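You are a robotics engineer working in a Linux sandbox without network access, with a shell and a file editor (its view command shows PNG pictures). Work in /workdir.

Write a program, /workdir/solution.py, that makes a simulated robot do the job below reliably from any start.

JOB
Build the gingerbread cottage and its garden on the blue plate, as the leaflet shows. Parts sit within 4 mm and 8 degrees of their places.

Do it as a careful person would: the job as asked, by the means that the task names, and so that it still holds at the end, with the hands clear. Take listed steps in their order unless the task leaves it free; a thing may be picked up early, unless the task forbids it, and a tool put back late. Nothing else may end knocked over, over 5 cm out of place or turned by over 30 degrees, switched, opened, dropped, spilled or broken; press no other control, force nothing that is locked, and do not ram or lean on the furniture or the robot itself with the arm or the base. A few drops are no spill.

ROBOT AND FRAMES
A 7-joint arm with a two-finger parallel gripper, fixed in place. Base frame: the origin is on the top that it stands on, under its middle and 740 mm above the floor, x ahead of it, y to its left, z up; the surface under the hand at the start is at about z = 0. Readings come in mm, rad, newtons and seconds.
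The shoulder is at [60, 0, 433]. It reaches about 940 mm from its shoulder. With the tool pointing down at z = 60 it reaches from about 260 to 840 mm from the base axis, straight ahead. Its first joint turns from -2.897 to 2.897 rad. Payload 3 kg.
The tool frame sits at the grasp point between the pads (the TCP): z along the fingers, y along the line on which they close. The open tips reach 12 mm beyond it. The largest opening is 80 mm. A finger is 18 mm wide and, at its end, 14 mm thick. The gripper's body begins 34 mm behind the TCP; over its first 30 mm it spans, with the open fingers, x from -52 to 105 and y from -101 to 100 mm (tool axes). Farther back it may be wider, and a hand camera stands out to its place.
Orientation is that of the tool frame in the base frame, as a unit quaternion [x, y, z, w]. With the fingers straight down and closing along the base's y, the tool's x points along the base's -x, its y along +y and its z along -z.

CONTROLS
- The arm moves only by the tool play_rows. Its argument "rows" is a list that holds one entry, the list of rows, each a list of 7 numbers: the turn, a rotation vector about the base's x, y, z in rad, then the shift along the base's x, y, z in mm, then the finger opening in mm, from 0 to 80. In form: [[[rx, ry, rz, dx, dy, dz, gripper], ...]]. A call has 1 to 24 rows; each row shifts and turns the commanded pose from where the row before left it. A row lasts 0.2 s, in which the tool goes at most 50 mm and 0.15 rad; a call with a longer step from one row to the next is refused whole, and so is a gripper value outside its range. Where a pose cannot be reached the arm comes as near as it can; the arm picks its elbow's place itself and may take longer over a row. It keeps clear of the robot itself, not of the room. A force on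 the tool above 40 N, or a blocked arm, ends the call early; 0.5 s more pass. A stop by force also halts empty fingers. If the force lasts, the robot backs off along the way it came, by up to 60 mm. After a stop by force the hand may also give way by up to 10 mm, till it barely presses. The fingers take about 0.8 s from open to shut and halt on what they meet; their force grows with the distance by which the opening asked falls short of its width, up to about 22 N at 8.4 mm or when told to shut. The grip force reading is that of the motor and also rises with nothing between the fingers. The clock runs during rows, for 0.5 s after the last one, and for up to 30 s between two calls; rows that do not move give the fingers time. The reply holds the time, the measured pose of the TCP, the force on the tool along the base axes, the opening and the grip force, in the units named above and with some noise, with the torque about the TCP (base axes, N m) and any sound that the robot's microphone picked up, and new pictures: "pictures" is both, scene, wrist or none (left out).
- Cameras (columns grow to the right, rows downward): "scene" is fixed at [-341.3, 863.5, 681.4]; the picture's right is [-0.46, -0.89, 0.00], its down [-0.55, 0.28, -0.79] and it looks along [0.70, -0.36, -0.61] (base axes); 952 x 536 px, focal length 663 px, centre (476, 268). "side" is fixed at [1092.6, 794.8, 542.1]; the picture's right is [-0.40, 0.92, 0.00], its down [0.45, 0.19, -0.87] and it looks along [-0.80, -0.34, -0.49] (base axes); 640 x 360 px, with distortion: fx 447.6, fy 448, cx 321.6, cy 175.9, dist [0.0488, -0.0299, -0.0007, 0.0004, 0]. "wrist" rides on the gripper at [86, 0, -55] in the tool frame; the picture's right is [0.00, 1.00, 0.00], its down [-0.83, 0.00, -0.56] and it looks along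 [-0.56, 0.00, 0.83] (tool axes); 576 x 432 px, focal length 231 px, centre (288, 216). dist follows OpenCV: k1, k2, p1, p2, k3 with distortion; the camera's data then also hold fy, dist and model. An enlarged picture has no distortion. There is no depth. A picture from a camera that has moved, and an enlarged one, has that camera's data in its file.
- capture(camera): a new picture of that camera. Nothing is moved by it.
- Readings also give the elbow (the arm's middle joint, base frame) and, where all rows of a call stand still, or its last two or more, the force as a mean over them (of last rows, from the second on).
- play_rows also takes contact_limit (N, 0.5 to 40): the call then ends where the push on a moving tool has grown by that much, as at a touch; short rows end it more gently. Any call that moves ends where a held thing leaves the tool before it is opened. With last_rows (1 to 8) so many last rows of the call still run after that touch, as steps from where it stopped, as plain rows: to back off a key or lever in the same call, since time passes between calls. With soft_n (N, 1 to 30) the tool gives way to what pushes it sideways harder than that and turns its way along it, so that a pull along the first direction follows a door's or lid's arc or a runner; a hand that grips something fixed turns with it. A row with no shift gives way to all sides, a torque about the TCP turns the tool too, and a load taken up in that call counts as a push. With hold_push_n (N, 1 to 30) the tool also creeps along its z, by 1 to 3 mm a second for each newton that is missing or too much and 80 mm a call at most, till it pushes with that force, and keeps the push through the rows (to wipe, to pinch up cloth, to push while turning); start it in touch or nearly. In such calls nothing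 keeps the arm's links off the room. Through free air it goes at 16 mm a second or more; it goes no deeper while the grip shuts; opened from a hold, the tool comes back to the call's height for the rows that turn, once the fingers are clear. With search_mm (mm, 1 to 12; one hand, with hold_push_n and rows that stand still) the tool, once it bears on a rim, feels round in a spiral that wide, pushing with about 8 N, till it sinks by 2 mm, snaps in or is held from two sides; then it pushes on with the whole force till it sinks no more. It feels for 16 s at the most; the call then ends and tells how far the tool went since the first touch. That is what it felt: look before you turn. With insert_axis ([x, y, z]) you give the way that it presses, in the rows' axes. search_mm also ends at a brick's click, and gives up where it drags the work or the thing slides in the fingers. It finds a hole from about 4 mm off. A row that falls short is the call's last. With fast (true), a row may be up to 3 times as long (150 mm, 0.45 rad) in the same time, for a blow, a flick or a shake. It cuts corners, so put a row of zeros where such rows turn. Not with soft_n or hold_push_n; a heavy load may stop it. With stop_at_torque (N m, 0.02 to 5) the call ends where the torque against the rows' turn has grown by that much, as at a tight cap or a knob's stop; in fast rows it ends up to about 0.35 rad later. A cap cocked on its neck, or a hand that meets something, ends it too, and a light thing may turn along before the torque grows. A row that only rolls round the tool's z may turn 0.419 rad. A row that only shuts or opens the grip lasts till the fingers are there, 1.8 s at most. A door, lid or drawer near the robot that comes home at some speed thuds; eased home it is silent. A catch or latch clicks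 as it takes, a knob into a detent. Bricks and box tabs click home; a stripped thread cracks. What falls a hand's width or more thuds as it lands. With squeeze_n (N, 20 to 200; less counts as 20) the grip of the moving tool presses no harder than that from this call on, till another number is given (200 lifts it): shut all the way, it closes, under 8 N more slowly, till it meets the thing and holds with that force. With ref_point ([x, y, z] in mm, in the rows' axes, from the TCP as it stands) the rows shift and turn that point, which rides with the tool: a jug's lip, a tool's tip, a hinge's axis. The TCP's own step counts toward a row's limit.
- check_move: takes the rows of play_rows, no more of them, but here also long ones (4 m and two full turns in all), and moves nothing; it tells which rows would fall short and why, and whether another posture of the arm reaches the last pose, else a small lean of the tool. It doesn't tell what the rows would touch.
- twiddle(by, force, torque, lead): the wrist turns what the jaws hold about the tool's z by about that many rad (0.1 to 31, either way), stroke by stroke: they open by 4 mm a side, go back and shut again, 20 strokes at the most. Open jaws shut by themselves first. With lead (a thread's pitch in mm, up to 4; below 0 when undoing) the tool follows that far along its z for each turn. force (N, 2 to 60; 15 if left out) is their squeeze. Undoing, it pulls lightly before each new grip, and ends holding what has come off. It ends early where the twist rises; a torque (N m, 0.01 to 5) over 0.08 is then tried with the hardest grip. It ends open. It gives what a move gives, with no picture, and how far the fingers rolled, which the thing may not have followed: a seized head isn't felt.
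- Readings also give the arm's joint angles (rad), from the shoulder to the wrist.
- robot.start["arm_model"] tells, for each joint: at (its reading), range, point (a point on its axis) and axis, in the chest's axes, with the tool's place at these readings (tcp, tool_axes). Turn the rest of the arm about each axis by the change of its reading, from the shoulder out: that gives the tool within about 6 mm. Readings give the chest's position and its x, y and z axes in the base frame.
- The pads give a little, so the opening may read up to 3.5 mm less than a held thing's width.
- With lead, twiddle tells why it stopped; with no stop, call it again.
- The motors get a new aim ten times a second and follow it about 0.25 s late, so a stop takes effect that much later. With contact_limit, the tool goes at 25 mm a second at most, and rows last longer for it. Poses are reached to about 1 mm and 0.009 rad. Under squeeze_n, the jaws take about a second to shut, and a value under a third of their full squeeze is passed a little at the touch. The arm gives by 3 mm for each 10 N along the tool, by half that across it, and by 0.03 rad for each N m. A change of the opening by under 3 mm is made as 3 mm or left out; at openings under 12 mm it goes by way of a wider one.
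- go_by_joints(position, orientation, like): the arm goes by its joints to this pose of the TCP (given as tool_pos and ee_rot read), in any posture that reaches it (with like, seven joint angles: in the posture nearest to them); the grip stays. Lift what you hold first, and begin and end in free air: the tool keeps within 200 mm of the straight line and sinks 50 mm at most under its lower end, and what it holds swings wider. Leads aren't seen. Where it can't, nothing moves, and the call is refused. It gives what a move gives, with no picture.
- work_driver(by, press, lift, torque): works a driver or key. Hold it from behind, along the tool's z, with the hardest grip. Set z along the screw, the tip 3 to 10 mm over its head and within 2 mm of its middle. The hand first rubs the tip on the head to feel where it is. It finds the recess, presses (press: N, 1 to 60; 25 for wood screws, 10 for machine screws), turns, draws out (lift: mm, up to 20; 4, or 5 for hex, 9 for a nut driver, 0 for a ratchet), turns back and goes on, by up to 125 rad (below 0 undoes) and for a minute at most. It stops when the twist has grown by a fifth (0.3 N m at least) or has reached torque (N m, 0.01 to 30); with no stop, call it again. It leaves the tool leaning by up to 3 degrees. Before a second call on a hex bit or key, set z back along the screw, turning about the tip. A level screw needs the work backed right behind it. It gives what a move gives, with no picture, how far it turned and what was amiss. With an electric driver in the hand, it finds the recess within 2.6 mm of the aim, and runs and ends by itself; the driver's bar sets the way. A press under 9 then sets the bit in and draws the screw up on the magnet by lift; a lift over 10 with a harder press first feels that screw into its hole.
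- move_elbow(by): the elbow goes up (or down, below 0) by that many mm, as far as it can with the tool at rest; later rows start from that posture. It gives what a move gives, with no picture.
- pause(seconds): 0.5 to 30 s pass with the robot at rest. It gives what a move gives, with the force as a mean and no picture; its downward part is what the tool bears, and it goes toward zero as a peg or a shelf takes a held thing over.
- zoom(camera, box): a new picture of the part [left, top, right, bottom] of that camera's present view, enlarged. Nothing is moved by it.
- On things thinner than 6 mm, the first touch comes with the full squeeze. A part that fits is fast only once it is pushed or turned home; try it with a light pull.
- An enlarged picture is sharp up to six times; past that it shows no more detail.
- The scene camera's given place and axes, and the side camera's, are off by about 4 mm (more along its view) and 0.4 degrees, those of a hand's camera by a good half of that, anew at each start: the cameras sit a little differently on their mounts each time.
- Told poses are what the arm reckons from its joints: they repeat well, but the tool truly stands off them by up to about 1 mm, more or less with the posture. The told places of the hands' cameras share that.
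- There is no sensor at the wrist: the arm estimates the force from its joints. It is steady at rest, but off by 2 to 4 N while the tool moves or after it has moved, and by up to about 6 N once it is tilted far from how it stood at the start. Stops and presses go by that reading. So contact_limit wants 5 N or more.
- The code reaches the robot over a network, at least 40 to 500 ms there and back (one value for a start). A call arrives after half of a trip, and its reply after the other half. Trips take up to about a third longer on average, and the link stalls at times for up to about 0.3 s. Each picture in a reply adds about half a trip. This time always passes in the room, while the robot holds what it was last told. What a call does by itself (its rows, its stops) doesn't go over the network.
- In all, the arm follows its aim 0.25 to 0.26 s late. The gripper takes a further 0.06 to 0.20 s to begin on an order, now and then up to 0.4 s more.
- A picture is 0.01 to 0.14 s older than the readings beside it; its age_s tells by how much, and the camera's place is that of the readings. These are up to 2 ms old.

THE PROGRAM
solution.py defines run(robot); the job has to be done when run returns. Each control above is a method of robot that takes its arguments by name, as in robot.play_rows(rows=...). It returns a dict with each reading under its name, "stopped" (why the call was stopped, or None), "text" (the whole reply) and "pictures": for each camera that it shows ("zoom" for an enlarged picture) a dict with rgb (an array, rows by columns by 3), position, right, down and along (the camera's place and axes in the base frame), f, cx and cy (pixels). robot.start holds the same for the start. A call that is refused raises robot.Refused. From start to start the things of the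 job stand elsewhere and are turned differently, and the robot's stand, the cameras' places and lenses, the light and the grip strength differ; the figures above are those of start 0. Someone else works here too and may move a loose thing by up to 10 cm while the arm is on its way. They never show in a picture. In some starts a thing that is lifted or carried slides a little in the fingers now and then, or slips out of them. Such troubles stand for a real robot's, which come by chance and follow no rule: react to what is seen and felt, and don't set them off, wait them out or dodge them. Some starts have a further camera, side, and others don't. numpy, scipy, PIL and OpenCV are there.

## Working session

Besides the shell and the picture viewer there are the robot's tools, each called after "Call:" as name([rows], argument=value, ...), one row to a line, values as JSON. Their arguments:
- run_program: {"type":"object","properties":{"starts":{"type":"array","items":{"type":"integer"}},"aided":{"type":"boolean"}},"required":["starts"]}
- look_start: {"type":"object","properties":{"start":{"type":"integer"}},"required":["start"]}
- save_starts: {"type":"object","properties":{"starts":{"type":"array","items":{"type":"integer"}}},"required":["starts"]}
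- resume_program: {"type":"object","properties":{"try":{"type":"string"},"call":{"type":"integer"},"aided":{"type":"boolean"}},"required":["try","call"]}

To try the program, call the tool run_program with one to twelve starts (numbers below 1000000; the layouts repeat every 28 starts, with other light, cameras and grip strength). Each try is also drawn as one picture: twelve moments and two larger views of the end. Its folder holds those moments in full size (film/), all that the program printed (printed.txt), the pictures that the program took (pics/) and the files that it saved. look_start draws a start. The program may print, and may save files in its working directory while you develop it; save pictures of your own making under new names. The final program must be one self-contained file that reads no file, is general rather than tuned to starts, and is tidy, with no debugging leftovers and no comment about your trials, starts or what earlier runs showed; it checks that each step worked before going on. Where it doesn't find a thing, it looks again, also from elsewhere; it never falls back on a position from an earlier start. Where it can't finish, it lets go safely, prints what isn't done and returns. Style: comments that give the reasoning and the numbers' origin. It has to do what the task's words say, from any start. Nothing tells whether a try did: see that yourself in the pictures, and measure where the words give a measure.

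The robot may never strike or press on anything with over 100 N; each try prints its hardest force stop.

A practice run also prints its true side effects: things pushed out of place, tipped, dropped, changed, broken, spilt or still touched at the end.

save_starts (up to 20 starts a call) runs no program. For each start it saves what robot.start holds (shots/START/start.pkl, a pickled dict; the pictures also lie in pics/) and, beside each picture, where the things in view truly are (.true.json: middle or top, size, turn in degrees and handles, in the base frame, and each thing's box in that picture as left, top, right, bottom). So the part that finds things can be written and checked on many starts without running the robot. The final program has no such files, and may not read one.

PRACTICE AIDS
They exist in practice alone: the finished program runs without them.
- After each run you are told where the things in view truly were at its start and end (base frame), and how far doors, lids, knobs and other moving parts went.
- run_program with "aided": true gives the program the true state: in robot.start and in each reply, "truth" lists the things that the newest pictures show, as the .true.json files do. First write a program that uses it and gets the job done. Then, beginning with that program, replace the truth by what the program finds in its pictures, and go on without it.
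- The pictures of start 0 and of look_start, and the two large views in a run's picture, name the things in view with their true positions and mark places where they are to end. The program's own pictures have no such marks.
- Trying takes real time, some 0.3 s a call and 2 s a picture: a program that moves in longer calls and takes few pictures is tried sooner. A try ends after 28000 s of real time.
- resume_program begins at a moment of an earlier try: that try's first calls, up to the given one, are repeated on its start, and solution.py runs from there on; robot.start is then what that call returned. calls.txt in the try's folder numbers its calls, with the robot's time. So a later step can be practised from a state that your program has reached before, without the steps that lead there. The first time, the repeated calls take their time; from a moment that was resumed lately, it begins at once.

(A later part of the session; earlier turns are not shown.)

View /workdir/dev/ov0.jpg

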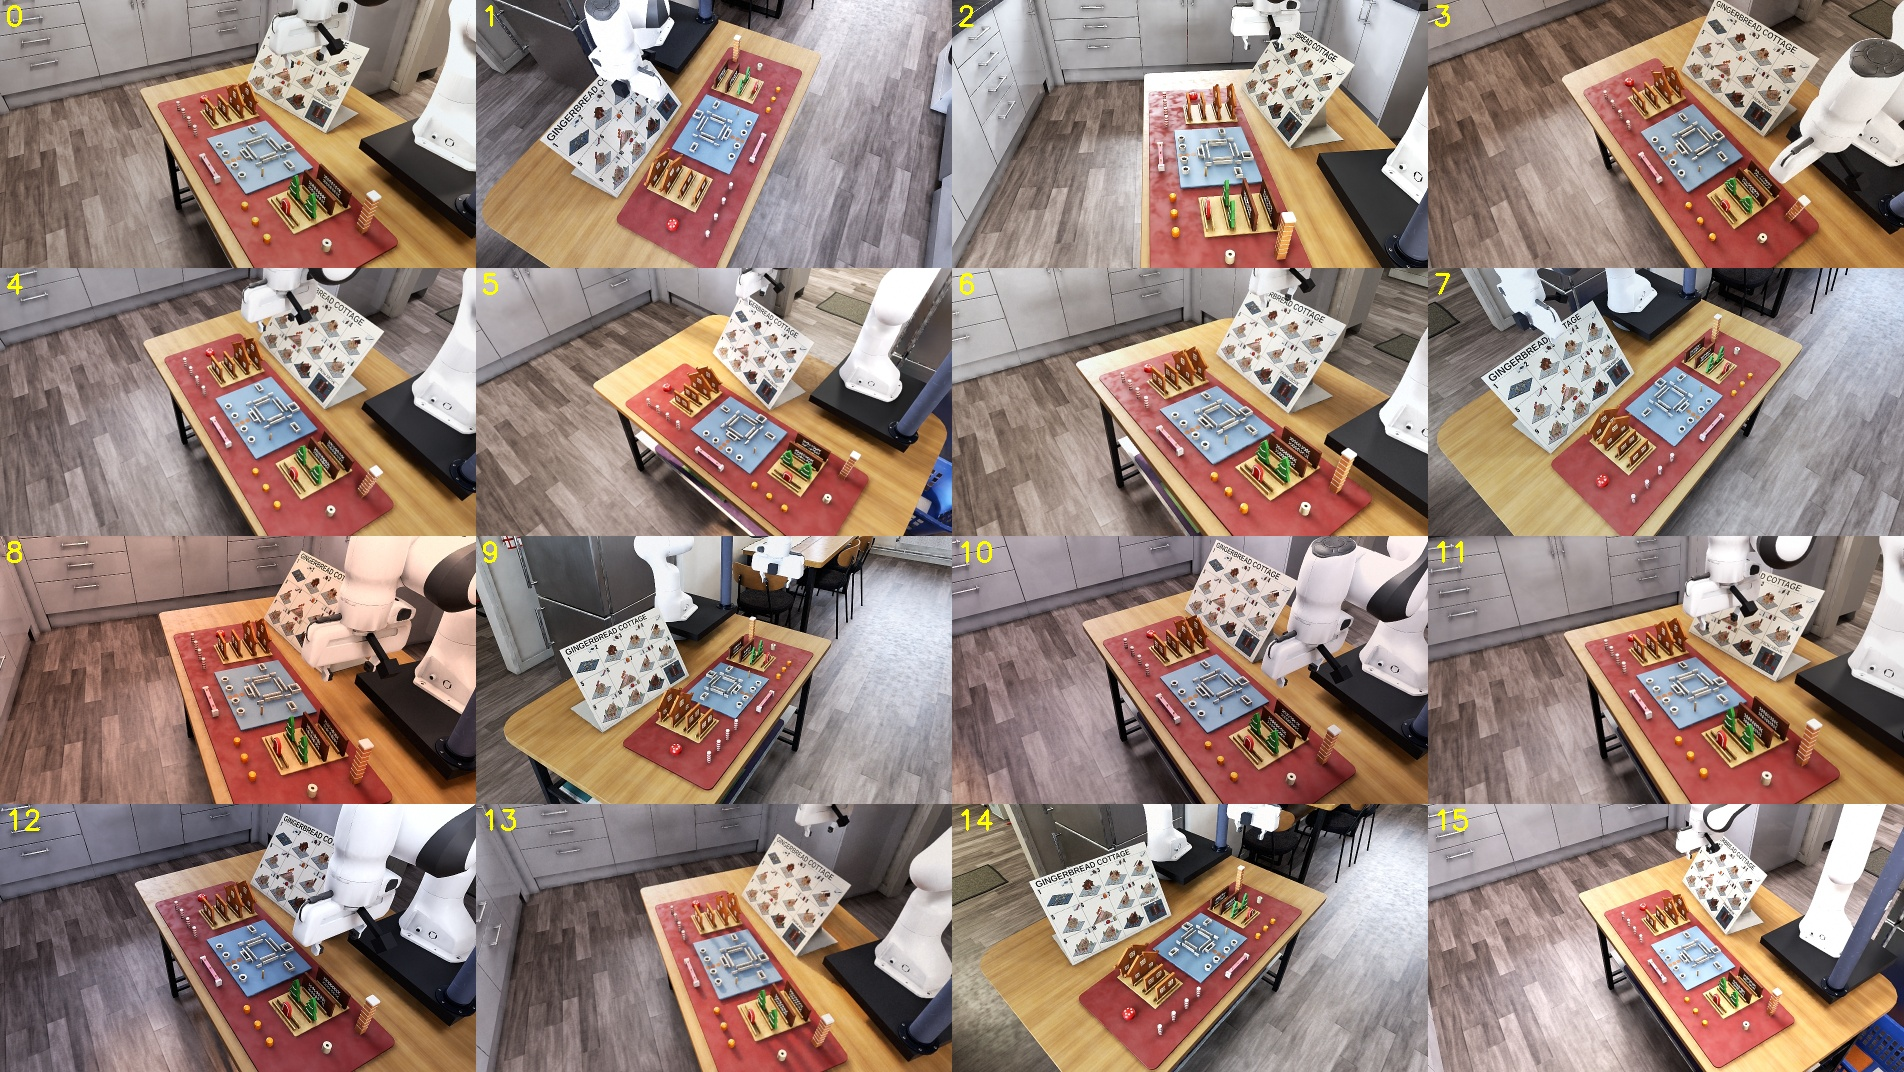

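View /workdir/dev/ov1.jpg

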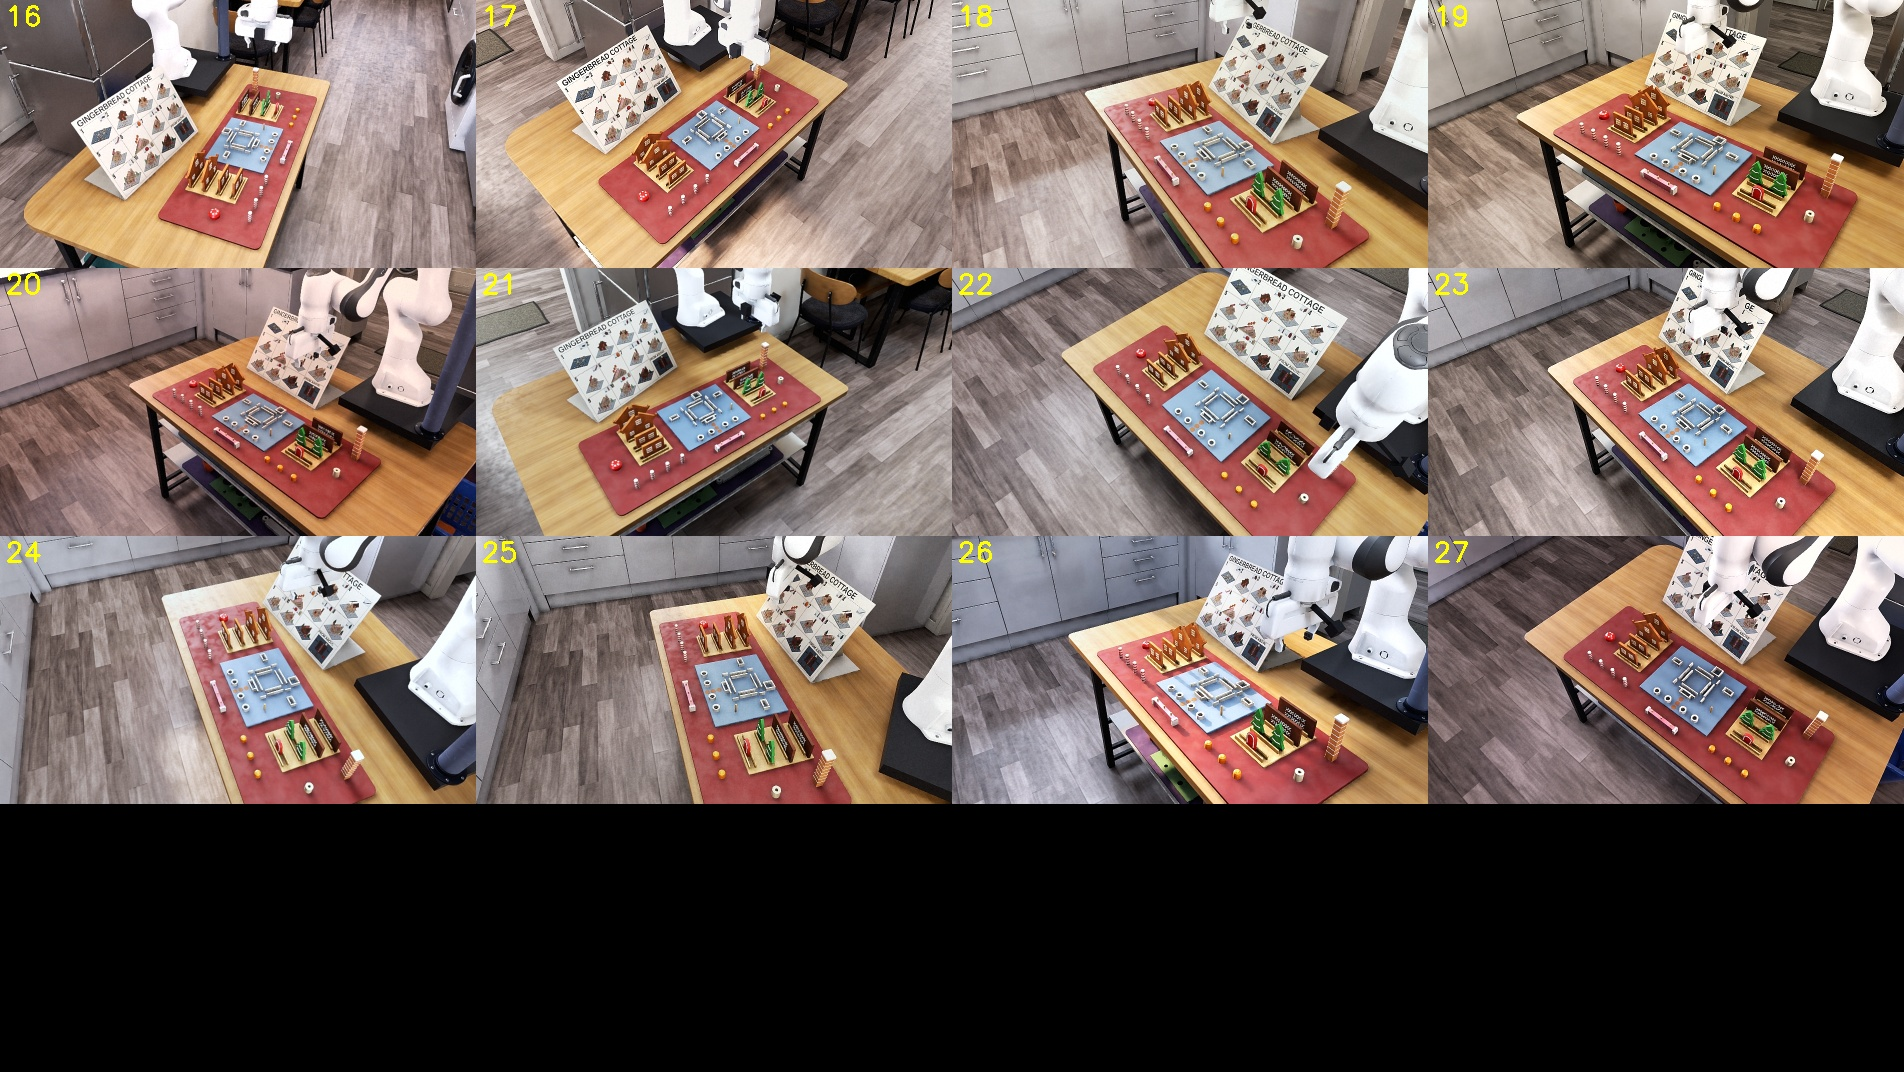

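```bash
cd /workdir; cat > dev/rel.py <<'E'
import pickle,json,numpy as np,collections
for s in range(28):
    d=pickle.load(open(f'shots/{s}/start.pkl','rb'))
    th={}
    for c in d['pictures']:
        t=json.load(open(f'shots/{s}/pics/000_{c}.true.json'))['things']
        for x in t: th[(x['name'],tuple(x['centre']))]=x
    pl=[x for x in th.values() if x['name']=='cottage plate'][0]
    a=np.radians(pl['yaw']);R=np.array([[np.cos(a),np.sin(a)],[-np.sin(a),np.cos(a)]])
    out=[]
    for x in th.values():
        q=R@(np.array(x['centre'][:2])-pl['centre'][:2])
        out.append((x['name'].split()[-1],int(round(q[0])),int(round(q[1])),int((x['yaw']-pl['yaw']+180)%360-180)))
    print(s,' '.join('%s(%d,%d,%d)'%o for o in sorted(out)))
E
python3 dev/rel.py
cat > solution.py <<'E'
import numpy as np, cv2, pickle
def run(robot):
    print(robot.start.get('truth'))
    p=robot.start['pictures']['scene']
    k=0
    for box in [[30,110,440,440],[60,140,250,290],[160,140,350,290],[100,250,290,400],[200,230,390,380]]:
        r=robot.zoom(camera='scene',box=box)
        z=r['pictures']['zoom']
        print({a:(b if a!='rgb' else b.shape) for a,b in z.items()}, r['clock'] if 'clock' in r else None)
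    print(r['text'])
E
```

```text
0 chimney(360,85,0) door(235,-55,0) gable(-235,44,0) gable(-235,94,0) gumdrop(170,-135,0) gumdrop(225,-135,0) gumdrop(280,-135,0) panel(235,45,0) panel(235,95,0) plate(0,0,0) post(-340,-136,0) ridge(0,-160,90) tree(201,-5,0) tree(269,-5,0) wall(-235,-56,0) wall(-235,-6,0)
1 chimney(361,86,0) door(235,-54,0) gable(-234,45,0) gable(-234,95,0) gumdrop(171,-134,0) gumdrop(226,-134,0) gumdrop(281,-134,0) panel(236,46,0) panel(236,96,0) plate(0,0,0) post(-339,-135,0) ridge(1,-160,90) tree(201,-5,0) tree(269,-4,0) wall(-234,-55,0) wall(-234,-5,0)
2 chimney(360,86,0) door(235,-54,0) gable(-235,45,0) gable(-235,95,0) gumdrop(170,-134,0) gumdrop(225,-134,0) gumdrop(280,-134,0) panel(235,46,0) panel(235,96,0) plate(0,0,0) post(-340,-135,0) ridge(0,-160,90) tree(201,-4,0) tree(269,-4,0) wall(-235,-55,0) wall(-235,-5,0)
3 chimney(361,83,0) door(235,-56,0) gable(-234,46,0) gable(-234,96,0) gumdrop(170,-136,0) gumdrop(225,-136,0) gumdrop(280,-136,0) panel(236,44,0) panel(236,94,0) plate(0,0,0) post(-340,-133,0) ridge(0,-160,90) tree(201,-6,0) tree(269,-6,0) wall(-235,-54,0) wall(-235,-4,0)
4 chimney(360,84,0) door(234,-56,0) gable(-235,46,0) gable(-235,96,0) gumdrop(169,-135,0) gumdrop(224,-135,0) gumdrop(279,-136,0) panel(234,44,0) panel(235,94,0) plate(0,0,0) post(-341,-134,0) ridge(-1,-160,90) tree(200,-6,0) tree(268,-5,0) wall(-236,-54,0) wall(-235,-4,0)
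5 chimney(360,84,0) door(235,-56,0) gable(-235,47,0) gable(-235,97,0) gumdrop(169,-135,0) gumdrop(224,-136,0) gumdrop(279,-136,0) panel(235,44,0) panel(235,94,0) plate(0,0,0) post(-341,-133,0) ridge(-1,-160,90) tree(201,-6,0) tree(269,-6,0) wall(-235,-53,0) wall(-235,-3,0)
6 chimney(360,83,0) door(235,-56,0) gable(-234,47,0) gable(-234,97,0) gumdrop(170,-136,0) gumdrop(225,-136,0) gumdrop(280,-137,0) panel(236,44,0) panel(236,94,0) plate(0,0,0) post(-340,-132,0) ridge(-1,-160,90) tree(201,-7,0) tree(269,-7,0) wall(-235,-53,0) wall(-235,-3,0)
7 chimney(361,82,0) door(234,-57,0) gable(-235,47,0) gable(-235,97,0) gumdrop(168,-136,0) gumdrop(223,-136,0) gumdrop(278,-137,0) panel(235,43,0) panel(235,93,0) plate(0,0,0) post(-341,-133,0) ridge(-1,-160,90) tree(200,-7,0) tree(268,-6,0) wall(-236,-53,0) wall(-235,-3,0)
8 chimney(360,83,0) door(235,-57,0) gable(-234,46,0) gable(-234,96,0) gumdrop(170,-136,0) gumdrop(225,-137,0) gumdrop(280,-137,0) panel(235,43,0) panel(236,93,0) plate(0,0,0) post(-340,-133,0) ridge(-1,-160,90) tree(201,-7,0) tree(269,-7,0) wall(-235,-54,0) wall(-235,-4,0)
9 chimney(360,86,0) door(235,-55,0) gable(-235,44,0) gable(-235,94,0) gumdrop(171,-135,0) gumdrop(226,-135,0) gumdrop(281,-135,0) panel(235,45,0) panel(235,95,0) plate(0,0,0) post(-339,-136,0) ridge(1,-160,90) tree(201,-5,0) tree(269,-5,0) wall(-235,-56,0) wall(-235,-6,0)
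10 chimney(361,84,0) door(235,-55,0) gable(-235,45,0) gable(-234,95,0) gumdrop(170,-135,0) gumdrop(225,-136,0) gumdrop(280,-136,0) panel(235,45,0) panel(235,95,0) plate(0,0,0) post(-340,-134,0) ridge(-1,-160,90) tree(201,-6,0) tree(269,-6,0) wall(-235,-55,0) wall(-235,-5,0)
11 chimney(360,87,0) door(235,-54,0) gable(-236,94,0) gable(-235,44,0) gumdrop(171,-134,0) gumdrop(226,-134,0) gumdrop(281,-133,0) panel(234,96,0) panel(235,46,0) plate(0,0,0) post(-339,-137,0) ridge(1,-160,90) tree(201,-3,0) tree(269,-3,0) wall(-235,-6,0) wall(-234,-56,0)
12 chimney(360,87,0) door(236,-53,0) gable(-235,44,0) gable(-235,94,0) gumdrop(171,-134,0) gumdrop(226,-133,0) gumdrop(281,-133,0) panel(235,47,0) panel(235,97,0) plate(0,0,0) post(-339,-137,0) ridge(1,-160,90) tree(201,-4,0) tree(269,-3,0) wall(-235,-6,0) wall(-234,-56,0)
13 chimney(359,86,0) door(235,-55,0) gable(-236,44,0) gable(-236,94,0) gumdrop(170,-135,0) gumdrop(225,-135,0) gumdrop(280,-135,0) panel(234,45,0) panel(234,95,0) plate(0,0,0) post(-340,-136,0) ridge(0,-160,90) tree(201,-5,0) tree(269,-5,0) wall(-235,-56,0) wall(-235,-6,0)
14 chimney(359,87,0) door(235,-54,0) gable(-236,43,0) gable(-236,93,0) gumdrop(171,-134,0) gumdrop(226,-134,0) gumdrop(281,-133,0) panel(234,46,0) panel(234,96,0) plate(0,0,0) post(-339,-138,0) ridge(1,-160,90) tree(201,-4,0) tree(269,-3,0) wall(-235,-57,0) wall(-235,-7,0)
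15 chimney(361,84,0) door(235,-55,0) gable(-235,46,0) gable(-235,96,0) gumdrop(170,-135,0) gumdrop(225,-135,0) gumdrop(280,-135,0) panel(235,45,0) panel(235,95,0) plate(0,0,0) post(-340,-134,0) ridge(0,-160,90) tree(201,-5,0) tree(269,-5,0) wall(-235,-54,0) wall(-235,-4,0)
16 chimney(360,86,0) door(235,-54,0) gable(-235,44,0) gable(-235,94,0) gumdrop(171,-134,0) gumdrop(226,-134,0) gumdrop(281,-134,0) panel(235,46,0) panel(235,96,0) plate(0,0,0) post(-339,-137,0) ridge(1,-160,90) tree(201,-4,0) tree(269,-4,0) wall(-235,-56,0) wall(-235,-6,0)
17 chimney(359,88,0) door(235,-53,0) gable(-236,93,0) gable(-235,43,0) gumdrop(171,-134,0) gumdrop(226,-133,0) gumdrop(281,-133,0) panel(234,97,0) panel(235,47,0) plate(0,0,0) post(-339,-138,0) ridge(1,-160,90) tree(201,-4,0) tree(269,-3,0) wall(-235,-57,0) wall(-235,-7,0)
18 chimney(360,85,0) door(235,-55,0) gable(-235,45,0) gable(-235,95,0) gumdrop(170,-135,0) gumdrop(225,-135,0) gumdrop(280,-135,0) panel(235,45,0) panel(235,95,0) plate(0,0,0) post(-340,-135,0) ridge(0,-160,90) tree(201,-5,0) tree(269,-5,0) wall(-235,-55,0) wall(-235,-5,0)
19 chimney(360,84,0) door(235,-55,0) gable(-235,45,0) gable(-235,95,0) gumdrop(170,-135,0) gumdrop(225,-136,0) gumdrop(280,-136,0) panel(235,45,0) panel(235,95,0) plate(0,0,0) post(-340,-134,0) ridge(-1,-160,90) tree(201,-6,0) tree(269,-6,0) wall(-235,-55,0) wall(-235,-5,0)
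20 chimney(360,86,0) door(235,-54,0) gable(-235,44,0) gable(-235,94,0) gumdrop(171,-135,0) gumdrop(226,-135,0) gumdrop(281,-135,0) panel(235,46,0) panel(235,96,0) plate(0,0,0) post(-339,-136,0) ridge(0,-160,90) tree(201,-5,0) tree(269,-5,0) wall(-235,-56,0) wall(-235,-6,0)
21 chimney(360,86,0) door(235,-54,0) gable(-236,44,0) gable(-236,94,0) gumdrop(170,-135,0) gumdrop(225,-134,0) gumdrop(280,-134,0) panel(234,46,0) panel(234,96,0) plate(0,0,0) post(-340,-136,0) ridge(0,-160,90) tree(201,-4,0) tree(269,-4,0) wall(-235,-56,0) wall(-235,-6,0)
22 chimney(360,86,0) door(235,-54,0) gable(-235,45,0) gable(-235,95,0) gumdrop(170,-134,0) gumdrop(225,-134,0) gumdrop(280,-134,0) panel(234,96,0) panel(235,46,0) plate(0,0,0) post(-340,-136,0) ridge(1,-160,90) tree(201,-4,0) tree(269,-4,0) wall(-235,-55,0) wall(-235,-5,0)
23 chimney(360,86,0) door(235,-54,0) gable(-236,95,0) gable(-235,45,0) gumdrop(170,-134,0) gumdrop(225,-134,0) gumdrop(280,-134,0) panel(234,46,0) panel(234,96,0) plate(0,0,0) post(-340,-136,0) ridge(1,-160,90) tree(201,-3,0) tree(269,-3,0) wall(-235,-55,0) wall(-235,-5,0)
24 chimney(359,88,0) door(235,-53,0) gable(-236,44,0) gable(-236,94,0) gumdrop(170,-133,0) gumdrop(225,-133,0) gumdrop(280,-133,0) panel(233,97,0) panel(234,47,0) plate(0,0,0) post(-340,-137,0) ridge(1,-160,90) tree(200,-4,0) tree(268,-2,0) wall(-236,-6,0) wall(-235,-56,0)
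25 chimney(361,83,0) door(235,-55,0) gable(-235,47,0) gable(-235,96,0) gumdrop(170,-136,0) gumdrop(225,-136,0) gumdrop(279,-136,0) panel(235,45,0) panel(235,94,0) plate(0,0,0) post(-340,-134,0) ridge(-1,-161,90) tree(201,-6,0) tree(269,-6,0) wall(-235,-54,0) wall(-235,-4,0)
26 chimney(360,86,0) door(235,-54,0) gable(-236,44,0) gable(-236,94,0) gumdrop(170,-134,0) gumdrop(225,-134,0) gumdrop(280,-134,0) panel(234,46,0) panel(234,96,0) plate(0,0,0) post(-340,-136,0) ridge(0,-160,90) tree(200,-5,0) tree(268,-4,0) wall(-235,-56,0) wall(-235,-6,0)
27 chimney(361,84,0) door(235,-56,0) gable(-234,46,0) gable(-234,96,0) gumdrop(170,-136,0) gumdrop(225,-136,0) gumdrop(280,-136,0) panel(236,44,0) panel(236,94,0) plate(0,0,0) post(-340,-134,0) ridge(0,-160,90) tree(201,-6,0) tree(269,-6,0) wall(-235,-54,0) wall(-235,-4,0)
```

Call:
run_program(starts=[14], aided=true)

```text
start 14: the program ran to its end; ended at 0 s after 5 calls; force stops 0; side effects: none; picture: runs/004_start14/film.png
truly, at the start (base frame, mm): cottage plate middle [318.0, 456.0, 28.0], turned -180.0 degrees; gingerbread gable middle [554.0, 413.0, 67.0], turned -180.0 degrees; gingerbread gable middle [554.0, 363.0, 67.0], turned -180.0 degrees; gingerbread wall middle [553.0, 513.0, 46.0], turned -180.0 degrees; gingerbread wall middle [553.0, 463.0, 46.0], turned -180.0 degrees; gingerbread roof panel middle [84.0, 410.0, 42.0], turned -180.0 degrees; gingerbread roof panel middle [84.0, 360.0, 42.0], turned -180.0 degrees; wafer ridge middle [317.0, 616.0, 23.0], turned -90.0 degrees; orange gumdrop middle [147.0, 590.0, 17.0], turned -180.0 degrees; orange gumdrop middle [92.0, 590.0, 17.0], turned -180.0 degrees; orange gumdrop middle [37.0, 589.0, 17.0], turned -180.0 degrees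; biscuit door middle [83.0, 510.0, 39.0], turned -180.0 degrees; biscuit tree middle [117.0, 460.0, 53.0], turned -180.0 degrees; biscuit tree middle [49.0, 459.0, 53.0], turned -180.0 degrees; fudge chimney middle [-41.0, 369.0, 71.0], turned -180.0 degrees; peppermint post middle [657.0, 594.0, 28.0], turned -180.0 degrees
truly, at the end (base frame, mm): cottage plate middle [318.0, 456.0, 28.0], turned -180.0 degrees; gingerbread gable middle [554.0, 413.0, 67.0], turned -180.0 degrees; gingerbread gable middle [554.0, 363.0, 67.0], turned -180.0 degrees; gingerbread wall middle [553.0, 513.0, 46.0], turned -180.0 degrees; gingerbread wall middle [553.0, 463.0, 46.0], turned -180.0 degrees; gingerbread roof panel middle [84.0, 410.0, 42.0], turned -180.0 degrees; gingerbread roof panel middle [84.0, 360.0, 42.0], turned -180.0 degrees; wafer ridge middle [317.0, 616.0, 23.0], turned -90.0 degrees; orange gumdrop middle [147.0, 590.0, 17.0], turned -180.0 degrees; orange gumdrop middle [92.0, 590.0, 17.0], turned -180.0 degrees; orange gumdrop middle [37.0, 589.0, 17.0], turned -180.0 degrees; biscuit door middle [83.0, 510.0, 39.0], turned -180.0 degrees; biscuit tree middle [117.0, 460.0, 53.0], turned -180.0 degrees; biscuit tree middle [49.0, 459.0, 53.0], turned -180.0 degrees; fudge chimney middle [-41.0, 369.0, 71.0], turned -180.0 degrees; peppermint post middle [657.0, 594.0, 28.0], turned -180.0 degrees
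ilt': 0, 'foot_top_z': [8.0, 37.0]}, {'name': 'orange gumdrop', 'centre': [147.0, 590.0, 17.0], 'size': [18.0, 17.0, 18.0], 'yaw': -180.0, 'tilt': 0, 'foot_top_z': [8.0, 26.0]}, {'name': 'orange gumdrop', 'centre': [92.0, 590.0, 17.0], 'size': [18.0, 17.0, 18.0], 'yaw': -180.0, 'tilt': 0, 'foot_top_z': [8.0, 26.0]}, {'name': 'orange gumdrop', 'centre': [37.0, 589.0, 17.0], 'size': [18.0, 17.0, 18.0], 'yaw': -180.0, 'tilt': 0, 'foot_top_z': [8.0, 26.0]}, {'name': 'biscuit door', 'centre': [83.0, 510.0, 39.0], 'size': [30.0, 8.0, 51.0], 'yaw': -180.0, 'tilt': 0, 'foot_top_z': [13.0, 64.0]}, {'name': 'biscuit tree', 'centre': [117.0, 460.0, 53.0], 'size': [48.0, 8.0, 80.0], 'yaw': -180.0, 'tilt': 0, 'foot_top_z': [13.0, 93.0]}, {'name': 'biscuit tree', 'centre': [49.0, 459.0, 53.0], 'size': [48.0, 8.0, 80.0], 'yaw': -180.0, 'tilt': 0, 'foot_top_z': [13.0, 93.0]}, {'name': 'fudge chimney', 'centre': [-41.0, 369.0, 71.0], 'size': [24.0, 24.0, 126.0], 'yaw': -180.0, 'tilt': 0, 'foot_top_z': [8.0, 134.0]}, {'name': 'peppermint post', 'centre': [657.0, 594.0, 28.0], 'size': [12.0, 12.0, 40.0], 'yaw': -180.0, 'tilt': 0, 'foot_top_z': [8.0, 48.0]}]
{'position': array([900.3, 915.1, 773. ]), 'right': array([-0.6642,  0.7475,  0.    ]), 'down': array([ 0.5241,  0.4657, -0.713 ]), 'along': array([-0.533 , -0.4736, -0.7012]), 'f': 949.5, 'cx': 773.1, 'cy': 256.6, 'age_s': 0.053, 'rgb': (536, 952, 3)} None
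{'position': array([900.3, 915.1, 773. ]), 'right': array([-0.6642,  0.7475,  0.    ]), 'down': array([ 0.5241,  0.4657, -0.713 ]), 'along': array([-0.533 , -0.4736, -0.7012]), 'f': 2088.8, 'cx': 1623.0, 'cy': 457.4, 'age_s': 0.023, 'rgb': (536, 952, 3)} None
{'position': array([900.3, 915.1, 773. ]), 'right': array([-0.6642,  0.7475,  0.    ]), 'down': array([ 0.5241,  0.4657, -0.713 ]), 'along': array([-0.533 , -0.4736, -0.7012]), 'f': 2088.8, 'cx': 1265.7, 'cy': 457.4, 'age_s': 0.036, 'rgb': (536, 952, 3)} None
{'position': array([900.3, 915.1, 773. ]), 'right': array([-0.6642,  0.7475,  0.    ]), 'down': array([ 0.5241,  0.4657, -0.713 ]), 'along': array([-0.533 , -0.4736, -0.7012]), 'f': 2088.8, 'cx': 1480.1, 'cy': 64.3, 'age_s': 0.049, 'rgb': (536, 952, 3)} None
{'position': array([900.3, 915.1, 773. ]), 'right': array([-0.6642,  0.7475,  0.    ]), 'down': array([ 0.5241,  0.4657, -0.713 ]), 'along': array([-0.533 , -0.4736, -0.7012]), 'f': 2088.8, 'cx': 1122.8, 'cy': 135.8, 'age_s': 0.039, 'rgb': (536, 952, 3)} None
3.57 times; it has an f, cx and cy of its own
```

```bash
cd /workdir; ls -R runs/004_start14; cat runs/004_start14/calls.txt
```

```text
runs/004_start14:
calls.txt
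film
film.png
pics
printed.txt
solution.py

runs/004_start14/film:
00_0s.png
01_0s.png
02_0s.png
03_0s.png
04_0s.png
05_0s.png
06_0s.png
07_0s.png
08_0s.png
09_0s.png
10_0s.png
11_0s.png

runs/004_start14/pics:
000_scene.json
000_scene.png
000_side.json
000_side.png
000_wrist.json
000_wrist.png
001_zoom.json
001_zoom.png
002_zoom.json
002_zoom.png
003_zoom.json
003_zoom.png
004_zoom.json
004_zoom.png
005_zoom.json
005_zoom.png
1 0.1 s zoom
2 0.1 s zoom
3 0.2 s zoom
4 0.3 s zoom
5 0.4 s zoom
```

View /workdir/runs/004_start14/film.png

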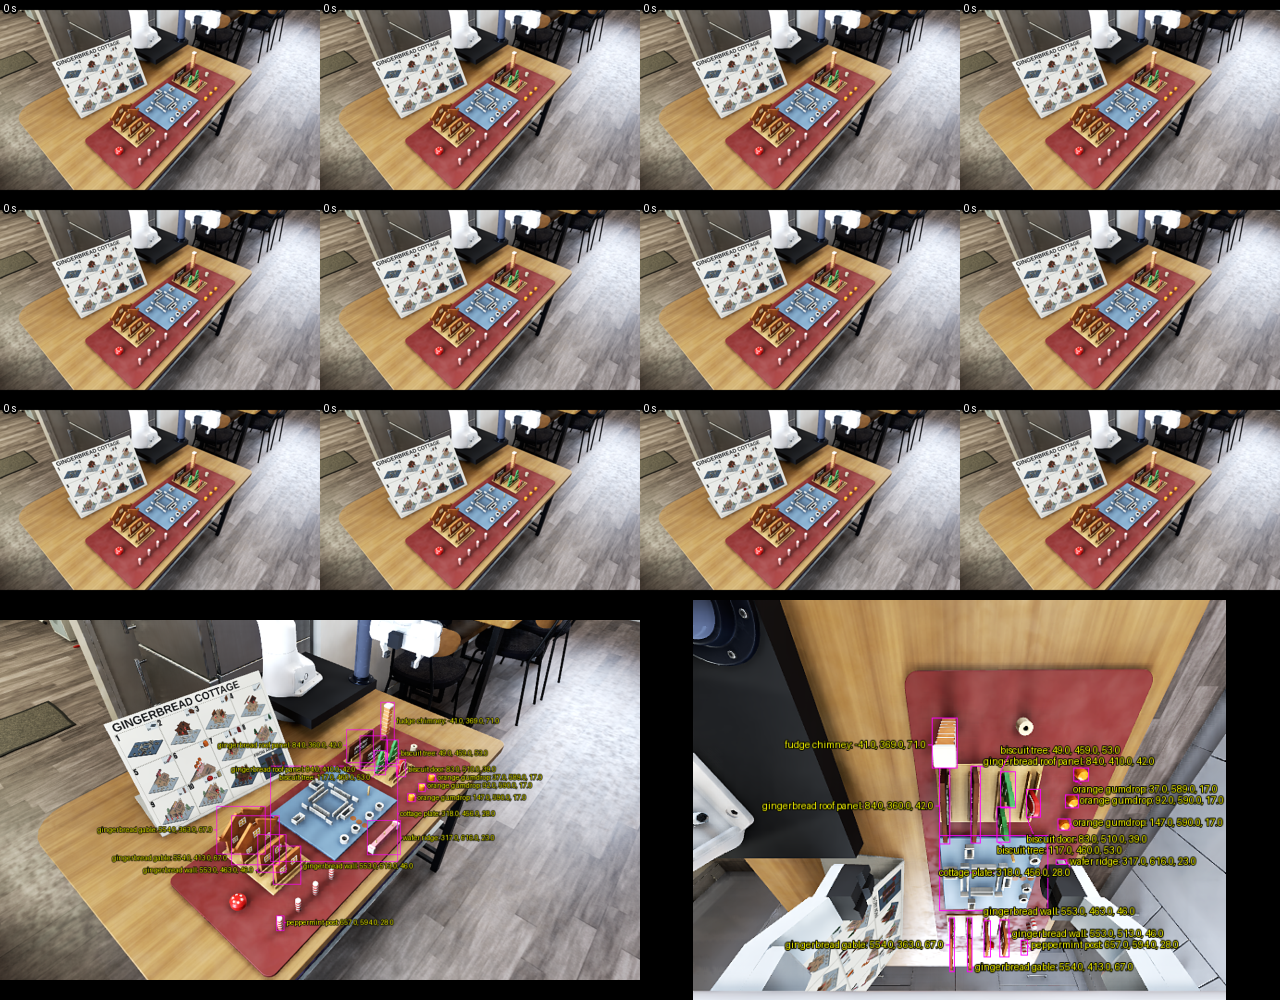

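View /workdir/runs/004_start14/pics/001_zoom.png

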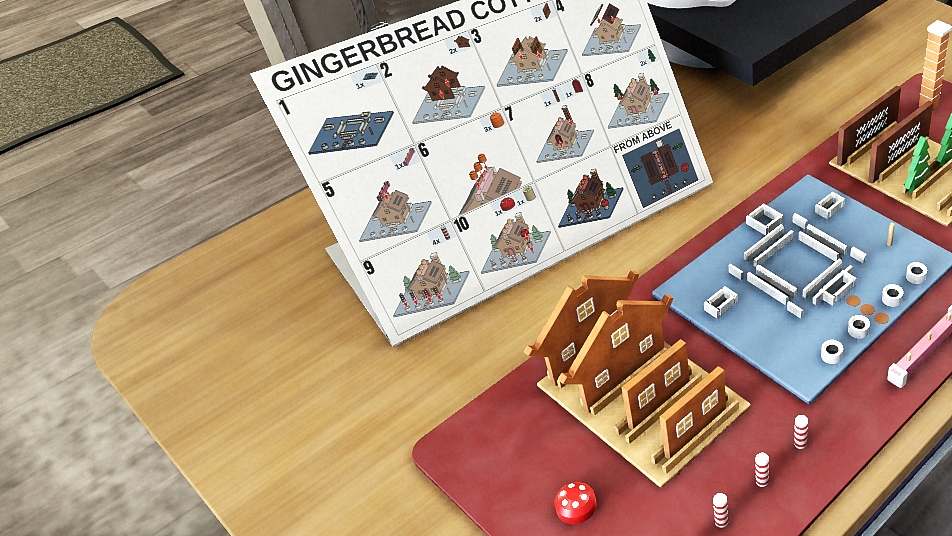

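View /workdir/runs/004_start14/pics/005_zoom.png

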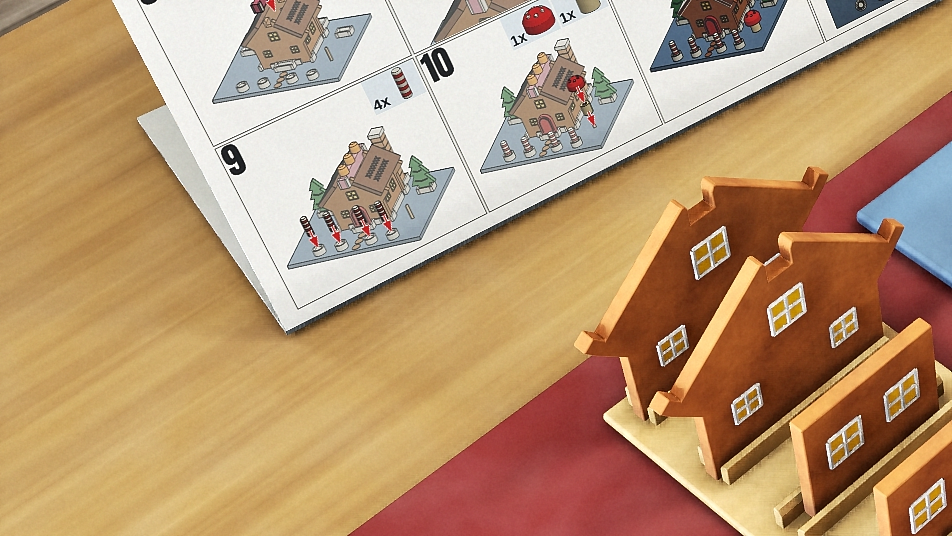

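```bash
cd /workdir; cat > solution.py <<'E'
import numpy as np, cv2, pickle
def run(robot):
    # cell centres in the first zoom
    cells=[(345,115),(440,80),(525,45),(610,20),(385,205),(480,170),(560,135),(635,95),(425,280),(510,240),(590,195),(660,160)]
    s=949.5/584.6
    for u,v in cells:
        x=(u-773.1)/s+476; y=(v-256.6)/s+268
        r=robot.zoom(camera='scene',box=[int(x-79),int(y-44),int(x+79),int(y+45)])
    for u,v in [(720,280),(790,230),(860,300),(800,330),(920,360),(600,330),(660,400),(590,490),(770,470),(900,130),(940,50),(1000,200),(1040,130),(1060,260)]:
        x=(u-773.1)/s+476; y=(v-256.6)/s+268
        r=robot.zoom(camera='scene',box=[int(x-79),int(y-44),int(x+79),int(y+45)])
E
```

```text
(no output)
```

Call:
run_program(starts=[14], aided=true)

```text
start 14: the program ran to its end; ended at 2 s after 26 calls; force stops 0; side effects: none; picture: runs/005_start14/film.png
truly, at the start (base frame, mm): cottage plate middle [318.0, 456.0, 28.0], turned -180.0 degrees; gingerbread gable middle [554.0, 413.0, 67.0], turned -180.0 degrees; gingerbread gable middle [554.0, 363.0, 67.0], turned -180.0 degrees; gingerbread wall middle [553.0, 513.0, 46.0], turned -180.0 degrees; gingerbread wall middle [553.0, 463.0, 46.0], turned -180.0 degrees; gingerbread roof panel middle [84.0, 410.0, 42.0], turned -180.0 degrees; gingerbread roof panel middle [84.0, 360.0, 42.0], turned -180.0 degrees; wafer ridge middle [317.0, 616.0, 23.0], turned -90.0 degrees; orange gumdrop middle [147.0, 590.0, 17.0], turned -180.0 degrees; orange gumdrop middle [92.0, 590.0, 17.0], turned -180.0 degrees; orange gumdrop middle [37.0, 589.0, 17.0], turned -180.0 degrees; biscuit door middle [83.0, 510.0, 39.0], turned -180.0 degrees; biscuit tree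 middle [117.0, 460.0, 53.0], turned -180.0 degrees; biscuit tree middle [49.0, 459.0, 53.0], turned -180.0 degrees; fudge chimney middle [-41.0, 369.0, 71.0], turned -180.0 degrees; peppermint post middle [657.0, 594.0, 28.0], turned -180.0 degrees
truly, at the end (base frame, mm): cottage plate middle [318.0, 456.0, 28.0], turned -180.0 degrees; gingerbread gable middle [554.0, 413.0, 67.0], turned -180.0 degrees; gingerbread gable middle [554.0, 363.0, 67.0], turned -180.0 degrees; gingerbread wall middle [553.0, 513.0, 46.0], turned -180.0 degrees; gingerbread wall middle [553.0, 463.0, 46.0], turned -180.0 degrees; gingerbread roof panel middle [84.0, 410.0, 42.0], turned -180.0 degrees; gingerbread roof panel middle [84.0, 360.0, 42.0], turned -180.0 degrees; wafer ridge middle [317.0, 616.0, 23.0], turned -90.0 degrees; orange gumdrop middle [147.0, 590.0, 17.0], turned -180.0 degrees; orange gumdrop middle [92.0, 590.0, 17.0], turned -180.0 degrees; orange gumdrop middle [37.0, 589.0, 17.0], turned -180.0 degrees; biscuit door middle [83.0, 510.0, 39.0], turned -180.0 degrees; biscuit tree middle [117.0, 460.0, 53.0], turned -180.0 degrees; biscuit tree middle [49.0, 459.0, 53.0], turned -180.0 degrees; fudge chimney middle [-41.0, 369.0, 71.0], turned -180.0 degrees; peppermint post middle [657.0, 594.0, 28.0], turned -180.0 degrees
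```

```bash
cd /workdir; python3 -c "
import cv2,numpy as np
L=[cv2.imread('runs/005_start14/pics/%03d_zoom.png'%i) for i in range(1,27)]
c=[x[:,176:776] for x in L[:12]]
cv2.imwrite('dev/a.png',np.vstack([np.hstack(c[0:3]),np.hstack(c[3:6])]))
cv2.imwrite('dev/b.png',np.vstack([np.hstack(c[6:9]),np.hstack(c[9:12])]))
cv2.imwrite('dev/c.png',np.vstack([np.hstack(L[12:14]),np.hstack(L[14:16])]))
cv2.imwrite('dev/d.png',np.vstack([np.hstack([L[16],L[19]]),np.hstack([L[20],L[21]])]))
cv2.imwrite('dev/e.png',np.vstack([np.hstack([L[22],L[23]]),np.hstack([L[24],L[25]])]))
"
```

```text
(no output)
```

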